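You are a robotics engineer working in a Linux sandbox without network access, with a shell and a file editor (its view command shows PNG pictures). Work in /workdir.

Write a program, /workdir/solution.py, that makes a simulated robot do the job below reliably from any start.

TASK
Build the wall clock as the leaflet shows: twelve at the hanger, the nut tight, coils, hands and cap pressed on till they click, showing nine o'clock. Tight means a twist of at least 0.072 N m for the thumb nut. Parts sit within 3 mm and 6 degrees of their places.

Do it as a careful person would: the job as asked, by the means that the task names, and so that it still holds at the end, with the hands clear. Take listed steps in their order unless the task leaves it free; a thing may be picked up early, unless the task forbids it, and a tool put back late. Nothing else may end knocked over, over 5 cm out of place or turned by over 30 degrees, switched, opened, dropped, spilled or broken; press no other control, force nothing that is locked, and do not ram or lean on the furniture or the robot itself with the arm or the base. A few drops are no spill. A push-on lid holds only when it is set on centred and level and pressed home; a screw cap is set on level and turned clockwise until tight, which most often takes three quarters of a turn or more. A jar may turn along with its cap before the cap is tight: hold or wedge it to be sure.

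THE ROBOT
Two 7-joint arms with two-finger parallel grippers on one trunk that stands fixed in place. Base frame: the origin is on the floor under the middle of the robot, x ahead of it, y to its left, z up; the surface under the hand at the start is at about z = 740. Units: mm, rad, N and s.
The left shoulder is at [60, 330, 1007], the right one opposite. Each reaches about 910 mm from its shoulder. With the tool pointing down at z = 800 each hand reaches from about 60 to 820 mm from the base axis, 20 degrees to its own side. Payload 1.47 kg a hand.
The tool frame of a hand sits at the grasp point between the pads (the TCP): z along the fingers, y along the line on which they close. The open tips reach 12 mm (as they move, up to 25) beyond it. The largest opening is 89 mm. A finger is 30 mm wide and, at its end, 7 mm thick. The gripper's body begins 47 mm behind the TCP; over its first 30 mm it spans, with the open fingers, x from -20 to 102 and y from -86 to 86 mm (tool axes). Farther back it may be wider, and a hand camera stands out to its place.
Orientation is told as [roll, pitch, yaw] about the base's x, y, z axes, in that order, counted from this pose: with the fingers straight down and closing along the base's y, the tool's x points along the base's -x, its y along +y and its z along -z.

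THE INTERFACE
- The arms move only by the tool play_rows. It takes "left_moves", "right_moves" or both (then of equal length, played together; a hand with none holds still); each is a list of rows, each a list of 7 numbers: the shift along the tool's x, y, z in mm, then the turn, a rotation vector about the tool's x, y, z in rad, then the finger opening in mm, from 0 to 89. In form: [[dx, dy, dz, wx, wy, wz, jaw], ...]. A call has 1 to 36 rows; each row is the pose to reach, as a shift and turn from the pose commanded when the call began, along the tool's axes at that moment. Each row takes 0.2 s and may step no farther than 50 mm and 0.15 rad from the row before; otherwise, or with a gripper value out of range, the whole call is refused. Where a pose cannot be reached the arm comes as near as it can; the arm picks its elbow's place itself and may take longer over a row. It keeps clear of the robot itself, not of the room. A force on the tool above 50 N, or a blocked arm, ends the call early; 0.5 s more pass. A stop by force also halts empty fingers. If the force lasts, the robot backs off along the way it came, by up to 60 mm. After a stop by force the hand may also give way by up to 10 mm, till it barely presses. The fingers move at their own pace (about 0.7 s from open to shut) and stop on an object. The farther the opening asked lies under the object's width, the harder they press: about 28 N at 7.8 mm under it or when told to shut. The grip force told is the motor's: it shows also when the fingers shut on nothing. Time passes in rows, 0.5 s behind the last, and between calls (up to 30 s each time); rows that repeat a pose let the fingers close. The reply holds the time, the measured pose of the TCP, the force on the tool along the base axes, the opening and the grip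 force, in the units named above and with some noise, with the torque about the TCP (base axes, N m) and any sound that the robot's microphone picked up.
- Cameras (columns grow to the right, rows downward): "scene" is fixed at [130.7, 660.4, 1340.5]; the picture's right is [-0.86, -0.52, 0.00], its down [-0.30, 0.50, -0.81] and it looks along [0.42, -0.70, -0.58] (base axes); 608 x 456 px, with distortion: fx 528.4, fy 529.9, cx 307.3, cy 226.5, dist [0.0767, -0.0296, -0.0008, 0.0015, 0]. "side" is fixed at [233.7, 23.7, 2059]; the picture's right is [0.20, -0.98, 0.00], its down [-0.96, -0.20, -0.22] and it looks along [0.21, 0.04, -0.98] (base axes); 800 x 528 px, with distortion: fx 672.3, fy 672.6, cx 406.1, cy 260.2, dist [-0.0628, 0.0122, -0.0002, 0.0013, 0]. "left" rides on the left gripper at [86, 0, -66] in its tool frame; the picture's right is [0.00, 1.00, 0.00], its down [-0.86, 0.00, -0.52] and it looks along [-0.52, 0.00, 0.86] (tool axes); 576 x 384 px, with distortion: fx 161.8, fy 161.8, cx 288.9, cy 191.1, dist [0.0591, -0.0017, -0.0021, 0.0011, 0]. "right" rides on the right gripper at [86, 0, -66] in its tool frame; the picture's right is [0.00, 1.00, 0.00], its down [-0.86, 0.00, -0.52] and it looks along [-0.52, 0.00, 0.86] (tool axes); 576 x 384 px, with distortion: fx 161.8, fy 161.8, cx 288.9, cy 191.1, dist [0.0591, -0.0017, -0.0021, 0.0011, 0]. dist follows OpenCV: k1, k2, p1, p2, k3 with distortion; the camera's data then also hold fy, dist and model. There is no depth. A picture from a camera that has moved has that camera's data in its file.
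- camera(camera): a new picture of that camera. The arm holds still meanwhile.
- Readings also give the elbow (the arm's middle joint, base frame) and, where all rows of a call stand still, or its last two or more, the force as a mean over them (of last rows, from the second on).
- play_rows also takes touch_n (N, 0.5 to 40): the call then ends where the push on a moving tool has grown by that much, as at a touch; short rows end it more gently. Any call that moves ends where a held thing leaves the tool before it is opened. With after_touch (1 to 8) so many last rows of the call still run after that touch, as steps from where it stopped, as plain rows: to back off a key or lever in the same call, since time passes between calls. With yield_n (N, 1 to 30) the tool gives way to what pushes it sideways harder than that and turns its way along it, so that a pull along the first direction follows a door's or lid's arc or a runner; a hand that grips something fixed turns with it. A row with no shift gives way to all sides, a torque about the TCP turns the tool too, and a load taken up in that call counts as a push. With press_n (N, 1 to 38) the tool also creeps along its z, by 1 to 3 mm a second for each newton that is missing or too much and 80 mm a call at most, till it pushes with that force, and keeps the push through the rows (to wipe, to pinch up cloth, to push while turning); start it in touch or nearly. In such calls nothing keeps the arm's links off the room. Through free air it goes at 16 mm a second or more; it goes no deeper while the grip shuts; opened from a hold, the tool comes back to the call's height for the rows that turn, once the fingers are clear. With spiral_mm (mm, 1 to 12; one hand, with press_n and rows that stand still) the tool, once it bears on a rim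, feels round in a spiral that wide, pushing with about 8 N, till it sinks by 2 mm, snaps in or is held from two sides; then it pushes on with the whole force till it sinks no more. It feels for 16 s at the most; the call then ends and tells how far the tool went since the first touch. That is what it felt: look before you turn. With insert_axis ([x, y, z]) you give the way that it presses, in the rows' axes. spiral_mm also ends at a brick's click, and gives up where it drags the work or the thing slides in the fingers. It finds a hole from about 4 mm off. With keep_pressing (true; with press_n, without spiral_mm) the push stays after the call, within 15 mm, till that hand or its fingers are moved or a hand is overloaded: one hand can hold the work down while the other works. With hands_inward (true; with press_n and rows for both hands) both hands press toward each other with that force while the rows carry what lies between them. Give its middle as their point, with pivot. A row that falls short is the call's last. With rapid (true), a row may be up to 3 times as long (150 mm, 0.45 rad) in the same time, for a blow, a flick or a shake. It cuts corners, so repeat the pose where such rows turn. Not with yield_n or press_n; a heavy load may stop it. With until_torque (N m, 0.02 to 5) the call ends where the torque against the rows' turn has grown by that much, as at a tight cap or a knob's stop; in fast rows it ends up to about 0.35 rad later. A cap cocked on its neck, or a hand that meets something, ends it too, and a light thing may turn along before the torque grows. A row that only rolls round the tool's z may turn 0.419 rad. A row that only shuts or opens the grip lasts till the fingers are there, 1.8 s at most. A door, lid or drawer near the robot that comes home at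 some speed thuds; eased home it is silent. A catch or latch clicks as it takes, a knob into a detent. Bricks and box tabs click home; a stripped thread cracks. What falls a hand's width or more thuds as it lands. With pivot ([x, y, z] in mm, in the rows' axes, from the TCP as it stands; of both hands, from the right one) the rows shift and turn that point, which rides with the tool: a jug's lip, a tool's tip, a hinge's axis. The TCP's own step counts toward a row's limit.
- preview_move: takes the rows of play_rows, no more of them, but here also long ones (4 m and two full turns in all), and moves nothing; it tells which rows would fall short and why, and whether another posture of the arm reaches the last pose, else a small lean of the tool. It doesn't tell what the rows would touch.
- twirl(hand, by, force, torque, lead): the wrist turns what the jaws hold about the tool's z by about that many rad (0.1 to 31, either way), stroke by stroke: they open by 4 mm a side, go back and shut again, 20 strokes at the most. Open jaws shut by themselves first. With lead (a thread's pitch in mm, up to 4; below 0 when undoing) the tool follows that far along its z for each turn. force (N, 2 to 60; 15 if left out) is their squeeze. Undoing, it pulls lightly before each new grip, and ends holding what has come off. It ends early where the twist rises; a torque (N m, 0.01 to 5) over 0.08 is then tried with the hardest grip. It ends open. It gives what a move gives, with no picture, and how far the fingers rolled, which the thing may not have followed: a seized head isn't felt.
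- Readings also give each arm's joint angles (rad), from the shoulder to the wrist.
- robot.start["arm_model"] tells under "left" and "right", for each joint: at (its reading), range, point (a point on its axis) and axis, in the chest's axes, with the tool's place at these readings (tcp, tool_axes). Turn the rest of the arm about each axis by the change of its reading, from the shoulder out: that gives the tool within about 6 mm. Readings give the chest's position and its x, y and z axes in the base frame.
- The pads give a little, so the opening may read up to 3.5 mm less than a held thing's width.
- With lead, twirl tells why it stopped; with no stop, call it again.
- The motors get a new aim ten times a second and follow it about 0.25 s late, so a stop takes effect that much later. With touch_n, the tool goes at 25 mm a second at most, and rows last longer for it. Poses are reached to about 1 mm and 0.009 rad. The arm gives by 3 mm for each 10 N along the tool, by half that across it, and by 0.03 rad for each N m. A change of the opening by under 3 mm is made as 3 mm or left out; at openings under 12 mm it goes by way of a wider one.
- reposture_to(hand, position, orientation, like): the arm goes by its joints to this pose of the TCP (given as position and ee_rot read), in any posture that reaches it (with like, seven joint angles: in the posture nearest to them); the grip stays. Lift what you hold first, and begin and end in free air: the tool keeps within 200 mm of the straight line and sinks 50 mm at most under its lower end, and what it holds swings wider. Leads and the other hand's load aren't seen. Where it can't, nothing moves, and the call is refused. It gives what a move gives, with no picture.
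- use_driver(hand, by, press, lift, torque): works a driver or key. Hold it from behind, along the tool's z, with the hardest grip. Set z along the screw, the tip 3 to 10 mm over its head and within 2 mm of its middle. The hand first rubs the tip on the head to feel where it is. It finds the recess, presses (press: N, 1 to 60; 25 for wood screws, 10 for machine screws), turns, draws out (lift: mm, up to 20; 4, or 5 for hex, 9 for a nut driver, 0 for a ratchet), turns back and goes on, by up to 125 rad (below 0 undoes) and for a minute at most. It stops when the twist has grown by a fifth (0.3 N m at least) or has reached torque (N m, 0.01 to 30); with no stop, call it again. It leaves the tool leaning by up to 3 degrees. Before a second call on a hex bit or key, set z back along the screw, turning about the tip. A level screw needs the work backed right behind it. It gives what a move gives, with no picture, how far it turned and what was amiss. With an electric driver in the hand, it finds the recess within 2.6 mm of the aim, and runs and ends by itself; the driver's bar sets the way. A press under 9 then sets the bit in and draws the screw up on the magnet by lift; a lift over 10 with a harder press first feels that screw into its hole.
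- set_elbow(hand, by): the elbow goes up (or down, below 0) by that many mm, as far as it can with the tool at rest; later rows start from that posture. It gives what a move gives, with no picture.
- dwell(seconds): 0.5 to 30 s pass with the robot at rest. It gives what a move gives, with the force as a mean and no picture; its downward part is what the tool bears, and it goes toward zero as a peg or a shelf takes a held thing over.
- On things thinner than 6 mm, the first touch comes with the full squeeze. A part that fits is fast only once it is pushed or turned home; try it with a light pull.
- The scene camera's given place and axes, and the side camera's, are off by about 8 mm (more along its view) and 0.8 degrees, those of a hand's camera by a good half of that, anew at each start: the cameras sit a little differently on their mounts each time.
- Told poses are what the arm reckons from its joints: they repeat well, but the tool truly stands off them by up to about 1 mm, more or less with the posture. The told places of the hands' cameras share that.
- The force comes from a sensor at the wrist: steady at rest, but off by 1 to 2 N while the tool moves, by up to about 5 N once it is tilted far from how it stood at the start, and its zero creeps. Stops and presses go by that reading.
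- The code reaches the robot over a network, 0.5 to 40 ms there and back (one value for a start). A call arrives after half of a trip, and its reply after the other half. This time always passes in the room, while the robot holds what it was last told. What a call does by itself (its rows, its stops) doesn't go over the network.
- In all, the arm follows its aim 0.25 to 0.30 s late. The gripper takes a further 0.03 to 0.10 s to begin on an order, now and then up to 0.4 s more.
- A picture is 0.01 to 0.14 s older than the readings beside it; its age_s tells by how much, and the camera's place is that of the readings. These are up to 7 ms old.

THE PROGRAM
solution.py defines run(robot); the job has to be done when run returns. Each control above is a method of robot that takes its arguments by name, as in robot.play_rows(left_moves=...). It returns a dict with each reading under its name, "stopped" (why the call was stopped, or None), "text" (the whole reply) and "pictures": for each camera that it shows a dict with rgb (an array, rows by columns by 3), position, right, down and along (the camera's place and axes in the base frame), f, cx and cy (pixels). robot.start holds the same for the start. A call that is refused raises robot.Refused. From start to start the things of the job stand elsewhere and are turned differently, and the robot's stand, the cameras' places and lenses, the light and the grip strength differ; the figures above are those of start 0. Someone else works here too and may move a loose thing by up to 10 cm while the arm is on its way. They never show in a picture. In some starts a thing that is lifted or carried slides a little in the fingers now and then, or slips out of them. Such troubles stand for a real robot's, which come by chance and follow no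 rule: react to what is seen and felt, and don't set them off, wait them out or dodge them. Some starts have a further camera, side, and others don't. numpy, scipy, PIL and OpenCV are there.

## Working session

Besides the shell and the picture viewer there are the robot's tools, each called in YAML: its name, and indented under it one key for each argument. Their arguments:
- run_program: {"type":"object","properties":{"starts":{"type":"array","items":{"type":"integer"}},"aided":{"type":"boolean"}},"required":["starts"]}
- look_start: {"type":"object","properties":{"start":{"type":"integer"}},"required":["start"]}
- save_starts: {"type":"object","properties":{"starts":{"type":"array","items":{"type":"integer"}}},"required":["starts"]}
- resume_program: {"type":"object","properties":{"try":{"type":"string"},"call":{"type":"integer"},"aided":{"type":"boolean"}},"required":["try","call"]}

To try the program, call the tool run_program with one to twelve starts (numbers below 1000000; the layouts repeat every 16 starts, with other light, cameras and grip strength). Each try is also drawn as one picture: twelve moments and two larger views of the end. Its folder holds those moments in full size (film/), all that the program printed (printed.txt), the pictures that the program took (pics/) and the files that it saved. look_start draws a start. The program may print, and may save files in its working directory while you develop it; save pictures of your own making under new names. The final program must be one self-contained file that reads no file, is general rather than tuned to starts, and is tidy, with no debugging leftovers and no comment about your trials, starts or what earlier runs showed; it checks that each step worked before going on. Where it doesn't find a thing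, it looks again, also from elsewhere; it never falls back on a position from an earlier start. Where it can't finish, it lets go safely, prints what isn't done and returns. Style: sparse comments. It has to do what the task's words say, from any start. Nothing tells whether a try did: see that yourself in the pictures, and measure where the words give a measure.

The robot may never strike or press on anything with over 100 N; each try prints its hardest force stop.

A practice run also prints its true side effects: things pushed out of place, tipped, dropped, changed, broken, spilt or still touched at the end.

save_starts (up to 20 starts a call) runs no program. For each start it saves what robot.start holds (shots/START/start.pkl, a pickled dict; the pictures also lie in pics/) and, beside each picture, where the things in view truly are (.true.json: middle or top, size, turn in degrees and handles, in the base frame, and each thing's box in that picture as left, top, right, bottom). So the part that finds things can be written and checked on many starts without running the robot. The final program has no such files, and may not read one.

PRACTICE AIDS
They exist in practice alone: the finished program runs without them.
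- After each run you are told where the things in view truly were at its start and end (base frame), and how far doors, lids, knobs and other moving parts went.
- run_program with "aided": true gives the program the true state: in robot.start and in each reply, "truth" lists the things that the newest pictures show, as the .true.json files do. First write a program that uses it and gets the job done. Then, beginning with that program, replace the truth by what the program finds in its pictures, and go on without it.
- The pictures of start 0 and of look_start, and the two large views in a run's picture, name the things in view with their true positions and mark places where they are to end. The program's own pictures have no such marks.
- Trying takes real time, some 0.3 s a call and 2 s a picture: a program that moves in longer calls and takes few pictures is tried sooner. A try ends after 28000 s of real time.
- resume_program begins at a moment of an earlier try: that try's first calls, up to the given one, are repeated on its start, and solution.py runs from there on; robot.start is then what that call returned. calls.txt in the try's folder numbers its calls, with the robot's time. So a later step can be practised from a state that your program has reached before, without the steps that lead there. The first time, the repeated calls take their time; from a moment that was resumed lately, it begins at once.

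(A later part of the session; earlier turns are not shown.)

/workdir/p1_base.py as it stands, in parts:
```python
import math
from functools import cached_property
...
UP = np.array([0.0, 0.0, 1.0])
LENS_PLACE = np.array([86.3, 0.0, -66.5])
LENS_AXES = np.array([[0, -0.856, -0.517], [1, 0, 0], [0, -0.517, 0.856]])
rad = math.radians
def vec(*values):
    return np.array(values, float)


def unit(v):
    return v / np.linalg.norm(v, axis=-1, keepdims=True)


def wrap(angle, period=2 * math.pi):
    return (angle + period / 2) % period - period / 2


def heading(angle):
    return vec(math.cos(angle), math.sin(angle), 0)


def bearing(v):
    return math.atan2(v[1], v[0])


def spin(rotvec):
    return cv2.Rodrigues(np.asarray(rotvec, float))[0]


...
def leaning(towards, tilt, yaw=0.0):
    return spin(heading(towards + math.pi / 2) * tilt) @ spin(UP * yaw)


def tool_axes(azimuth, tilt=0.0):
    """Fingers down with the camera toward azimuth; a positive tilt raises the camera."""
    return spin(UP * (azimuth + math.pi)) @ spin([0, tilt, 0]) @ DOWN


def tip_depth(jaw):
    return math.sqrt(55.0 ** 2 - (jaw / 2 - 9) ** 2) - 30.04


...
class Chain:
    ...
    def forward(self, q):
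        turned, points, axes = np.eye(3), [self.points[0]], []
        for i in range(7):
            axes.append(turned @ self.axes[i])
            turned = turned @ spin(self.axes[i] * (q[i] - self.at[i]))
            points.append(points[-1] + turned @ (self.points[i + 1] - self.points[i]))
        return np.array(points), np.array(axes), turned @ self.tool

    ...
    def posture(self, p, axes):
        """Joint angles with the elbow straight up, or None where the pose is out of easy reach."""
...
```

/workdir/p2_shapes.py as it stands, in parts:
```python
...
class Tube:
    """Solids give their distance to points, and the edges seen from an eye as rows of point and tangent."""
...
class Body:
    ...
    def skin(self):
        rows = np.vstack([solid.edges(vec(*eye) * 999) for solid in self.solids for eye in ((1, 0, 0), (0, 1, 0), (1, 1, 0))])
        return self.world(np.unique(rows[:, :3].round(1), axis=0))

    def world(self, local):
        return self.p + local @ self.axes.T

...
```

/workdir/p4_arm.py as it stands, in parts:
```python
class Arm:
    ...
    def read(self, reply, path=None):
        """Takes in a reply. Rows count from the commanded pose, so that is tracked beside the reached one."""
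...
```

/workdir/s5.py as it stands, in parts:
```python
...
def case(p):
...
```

View /workdir/v/a.png

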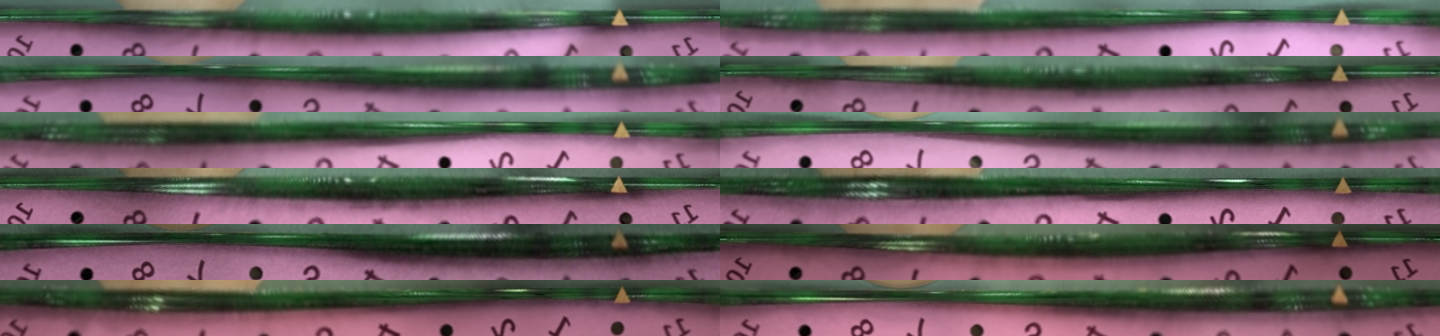

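```bash
cd /workdir && cat > p6_bench.py <<'E'


TABLE, BOARD_TOP = 740.0, 752.0
NEST = [box((x - 5, x + 5), (143, 247), (0, 10), 50) for x in (-40, 40)]
PEGS = [Tube(90, 0, 20, 78, at=(-35, 0)), box((45, 72), (-26, 26), (0, 22), 50)]
BACKDROP = [box((0, 500), (-700, 700), (-100, 700), 999)]
SIDE_WALL = [box((-700, 700), (-900, -610), (-20, 900), 999)]


def hand_points(jaw, closed, spare):
    """Points on the gripper in its tool frame, and the room that each needs."""
    half, tip = jaw / 2, tip_depth(closed)
    blocks = [((-15, 15), (half, half + 7 + spare), (tip - 11, tip), 5, 1.0),
              ((-15, 15), (half, half + 14), (tip - 40, tip - 13), 10, 2 + spare / 2),
              ((-18, 18), (half, half + 25), (-47, tip - 40), 15, 6),
              ((-20, 20), (0, 86), (-77, -47), 15, 8),
              ((35, 102), (0, 30), (-85, -47), 17, 8),
              ((0, 0), (0, 0), (-250, -100), 38, 50)]
    rows = []
    for *spans, gap, need in blocks:
        ticks = [np.linspace(low, high, 1 + math.ceil((high - low) / gap)) for low, high in spans]
        rows += [(x, side * y, z, need) for x in ticks[0] for y in ticks[1] for z in ticks[2] for side in (1, -1)]
    rows = np.array(rows)
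    return rows[:, :3], rows[:, 3]


class Bench:
    """What is known to stand on the table."""

    def __init__(self):
        self.board = self.case = self.face = self.movement = None
        self.face_on = False
        self.spots, self.fitted = [], []

    def level_at(self, points):
        flat = points * vec(1, 1, 0)
        level = np.where(self.board.distance(flat + (BOARD_TOP - 6) * UP) < 0, BOARD_TOP, TABLE)
        if self.face_on:
            level = np.where(np.linalg.norm((flat - self.face.p)[..., :2], axis=-1) < 80, self.face.p[2] + 4, level)
        return level

    def fixtures(self):
        board = self.board
        leaflet = Body("leaflet", board.world(vec(182, 0, -12)), board.axes @ spin([0, rad(28), 0]), BACKDROP)
        return [board, Body("stands", board.p, board.axes, NEST + PEGS + SIDE_WALL), leaflet]

    def things(self, without=None):
        things = [self.case, self.face, self.movement, *self.fitted]
        spots = [spot for spot in self.spots if not without or without.distance(spot.p + 4 * UP) > 7]
        return [thing for thing in things if thing and thing is not without] + spots

    def room(self, points, without=None):
        """The distance from each point to the nearest thing."""
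        room = points[:, 2] - TABLE
        for body in self.fixtures():
            room = np.minimum(room, body.distance(points))
        for body in self.things(without):
            near = np.linalg.norm(points - body.p, axis=-1) < (80 if body.kind in ("spot", "coil") else 170)
            if near.any():
                room[near] = np.minimum(room[near], body.distance(points[near]))
        return room

    def hand_fits(self, p, axes, jaw, closed, spare, without=None, margin=0.0):
        points, needs = hand_points(jaw, closed, spare)
        return bool((self.room(p + points @ axes.T, without) >= needs + margin).all())

    def arm_fits(self, arm, p, axes):
        q = arm.chain.posture(p, axes)
        if q is None or arm.chain.posture(p + 45 * UP, axes) is None:
            return False
        joints = arm.chain.forward(q)[0]
        links = joints[4] + np.linspace(0, 1, 4)[:, None] * (joints[3] - joints[4])
        return self.room(links).min() > 68

    def vantage(self, arm, target, azimuth, farther=1.0):
        """A pose whose camera looks at the target from that side, as low and near as the room allows."""
        sight = spin([0, rad(-10), 0]) @ LENS_AXES[:, 2]
        choices = [tool_axes(azimuth + rad(turn), rad(tilt)) for turn in range(0, 360, 15) for tilt in (-25, -12, 0, 15, 30)]
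        for slant, distance in ((48, 105), (38, 125), (45, 160), (22, 135), (25, 175), (40, 220), (10, 200)):
            way = leaning(azimuth, rad(slant))[:, 2]
            for axes in sorted(choices, key=lambda axes: axes @ sight @ way):
                if axes @ sight @ way > -math.cos(rad(27)):
                    break
                p = target + farther * distance * way - axes @ LENS_PLACE
                if self.hand_fits(p, axes, 89, arm.jaw, 4, margin=8) and self.arm_fits(arm, p, axes):
                    return p, axes
        return None

    def stages(self, arms, size):
        """Free places on the board where a part can be laid down and taken again, the best first."""
        places = self.board.world(vec(*[(x, y, 0) for x in range(-110, 111, 15) for y in range(-250, 101, 15)]))
        rim = -self.board.distance(places - 6 * UP + vec(0, 0, 0))
        local = np.abs((places - self.board.p) @ self.board.axes)
        rim = np.minimum(140 - local[:, 0], 280 - local[:, 1])
        things = self.things() + self.fixtures()[1:2]
        free = np.min([np.linalg.norm(places - self.case.p, axis=-1) - 90]
                      + [body.distance(places + 3 * UP) for body in things], 0)
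        far = np.max([np.linalg.norm((places - arm.shoulder)[:, :2], axis=-1) for arm in arms], 0)
        merit = np.minimum(free, size + 35) + np.minimum(rim, size + 20) - 0.4 * np.maximum(far - 640, 0) - 0.02 * far
        chosen = []
        for k in np.argsort(-merit):
            if min(free[k], rim[k]) > size + 4 and all(np.linalg.norm(places[k] - place) > 28 for place in chosen):
                chosen.append(places[k])
        return chosen[:8]


# The width between the pads, and the point of the part that lies between them.
GRIPS = {"movement": (55.5, vec(-8, 0, 12.5)), "coil": (21, vec(0, 0, 4)), "nut": (21.6, vec(0, 0, 3.8)),
         "hour": (13.8, vec(0, 0, 3.4)), "minute": (11.8, vec(0, 0, 3.4)), "cap": (12.8, vec(0, 0, 5))}
LAY_TILTS = np.radians(np.arange(-30, 71, 10))


class Grasp:
    def __init__(self, body, axes, across, depth, spare):
        self.width, point = GRIPS[body.kind]
        self.axes, self.spare, self.jaw = axes, spare, self.width + 6 + 1.5 * spare
        self.point = vec(across, 0, tip_depth(self.width) - depth)
        self.p = body.world(point) - axes @ self.point
        turned = axes.T @ body.axes
        self.held = Body(body.kind, self.point - turned @ point, turned)

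    def fits(self, bench, p, axes, without, jaw=None):
        return bench.hand_fits(p, axes, jaw or self.jaw, self.width, self.spare, without)


def tool_for(held, p, axes):
    """The tool's pose that brings the held part to this one."""
    tool = axes @ held.axes.T
    return p - tool @ held.p, tool


def closing_lines(body):
    if body.kind == "movement":
        return [side * body.axes[:, k] for k in (0, 1) for side in (1, -1)]
    if body.kind in ("hour", "minute"):
        lines = [body.axes[:, 1]]
        if 0.15 < abs(lines[0][2]) < 0.55:
            lines.append(unit(lines[0] * vec(1, 1, 0)))
    elif body.tilt < rad(9) or body.tilt > rad(171):
        lines = [heading(rad(angle)) for angle in range(0, 180, 15)]
    else:
        lines = [spin(body.axes[:, 2] * rad(turn)) @ unit(np.cross(body.axes[:, 2], UP)) for turn in (0, 20, -20, 40, -40)]
    return lines + [-one for one in lines]


def pitched(closing, tilt):
    down = unit(closing * closing[2] - UP)
    return np.c_[np.cross(closing, down), closing, down] @ spin([0, -tilt, 0])


def laid(held):
    """For each tilt of the tool: how far the held part is from upright, and how far it would fall."""
    ups = np.array([tool_axes(0, tilt)[2] for tilt in LAY_TILTS])
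    tip = tip_depth(GRIPS[held.kind][0])
    corners = vec((15, 0, tip), (-15, 0, tip))
    lean = np.arccos(np.clip(ups @ held.axes[:, 2], -1, 1))
    fall = (held.skin() @ ups.T).min(0) - (corners @ ups.T).min(0) + 1.2
    return lean, np.maximum(fall, 0)


def lay_costs(held):
    lean, fall = laid(held)
    safe_fall = 4 if held.kind == "cap" else 8
    return (np.degrees(lean) + 30 * (lean > rad(35)) + 1.5 * fall + 20 * np.maximum(fall - safe_fall, 0)
            + 0.1 * np.abs(np.degrees(LAY_TILTS)))


def plan_fitting(bench, arm, body, goals):
    """An upright grasp with which the arm can take the part and bring it to one of the goals."""
    if body.tilt > rad(9):
        return None
    outward = bearing(body.p - arm.shoulder)
    choices = [pitched(closing, 0) for closing in closing_lines(body)]
    pointing = 3 * (body.kind in ("hour", "minute"))
    choices.sort(key=lambda axes: abs(wrap(bearing(axes[:, 0]) - outward)) - pointing * axes[:, 0] @ body.axes[:, 0])
    choices = [axes for axes in choices if bench.arm_fits(arm, Grasp(body, axes, 0, 2, 1).p, axes)]
    depth = GRIPS[body.kind][1][2] - (10.2 if body.kind == "movement" else 1.4)
    for spare, across, axes in itertools.product((4, 1), (0, 7.5, -7.5), choices):
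        grasp = Grasp(body, axes, across, depth, spare)
        if grasp.fits(bench, grasp.p, axes, body) and seat_for(bench, arm, grasp.held, goals, body):
            return grasp
    return None


def seat_for(bench, arm, held, goals, without=None):
    """Of the poses in which the part may end, the one that is handiest for the arm."""
    poses = [(tool_for(held, goal.p, goal.axes), goal) for goal in goals]
    poses.sort(key=lambda pose: abs(wrap(bearing(pose[0][1][:, 0]) - bearing(pose[0][0] - arm.shoulder))))
    width = GRIPS[held.kind][0]
    for (p, axes), goal in poses:
        if bench.hand_fits(p, axes, width + 6, width, 0, without, -0.5) and bench.arm_fits(arm, p, axes):
            return goal
    return None


def plan_ferry(bench, arms, body):
    """The arm and grasp that take the part up so that it can be laid down as upright as possible."""
    options = []
    for closing, tilt in itertools.product(closing_lines(body), (0, 15, -15, 30, -30, 45, 60, 70)):
        axes = pitched(closing, rad(tilt))
        askew = math.degrees(math.asin(abs(closing[2])))
        lifted = Grasp(body, axes, 0, 2, 1).p + 4 * UP
        for arm in arms:
            if askew < 45 and bench.arm_fits(arm, lifted, axes):
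                for across, depth in itertools.product((0, 4, -4, 7, -7, 10, -10), (2, 3.2, 5, 7, 9)):
                    grasp = Grasp(body, axes, across, depth, 1)
                    cost = lay_costs(grasp.held).min() + 0.15 * abs(tilt) + 0.4 * askew + 0.3 * abs(across) - depth
                    options.append((cost + 5 * (arm.side == "right"), arm, axes, across, depth))
    options += [(cost + 8, *rest, 1) for cost, *rest in options]
    for _, arm, axes, across, depth, *tight in sorted(options, key=lambda option: option[0]):
        grasp = Grasp(body, axes, across, depth, 1 if tight else 4)
        if grasp.fits(bench, grasp.p, axes, body):
            return arm, grasp
    return None, None


def plan_laying(bench, arm, held, stages, without):
    """The tool's pose that lays the held part on a free place."""
    width, fall = GRIPS[held.kind][0], laid(held)[1]
    for k in np.argsort(lay_costs(held)):
        for stage, turn in itertools.product(stages, (0, 30, -30, 60, -60, 90, -90, 120, -120, 150, -150)):
            axes = tool_axes(bearing(stage - arm.shoulder) + rad(turn), LAY_TILTS[k])
            p = stage - axes @ held.middle
            p[2] = stage[2] + fall[k] - (held.skin() @ axes[2]).min()
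            if bench.hand_fits(p, axes, width + 12, width, 3, without) and bench.arm_fits(arm, p, axes):
                return p, axes
    return None
E
sed -i 's/^import math$/import itertools\nimport math/' p1_base.py
python3 - <<'E'
s=open('/workdir/p6_bench.py').read()
s=s.replace("        rim = -self.board.distance(places - 6 * UP + vec(0, 0, 0))\n","")
open('/workdir/p6_bench.py','w').write(s)
E
cat > s11.py <<'E'
exec(open('/workdir/t3.py').read())
print(np.abs(pitched(heading(0.3-math.pi/2),0.4)-tool_axes(0.3,0.4)).max(), pitched(heading(0.3-math.pi/2),0.4), tool_axes(0.3,0.4))
E
python3 s11.py
```

```text
0.778836684617301 [[ 0.88  0.3  -0.37]
 [ 0.27 -0.96 -0.12]
 [-0.39  0.   -0.92]] [[ 0.88  0.3   0.37]
 [ 0.27 -0.96  0.12]
 [ 0.39  0.   -0.92]]
```

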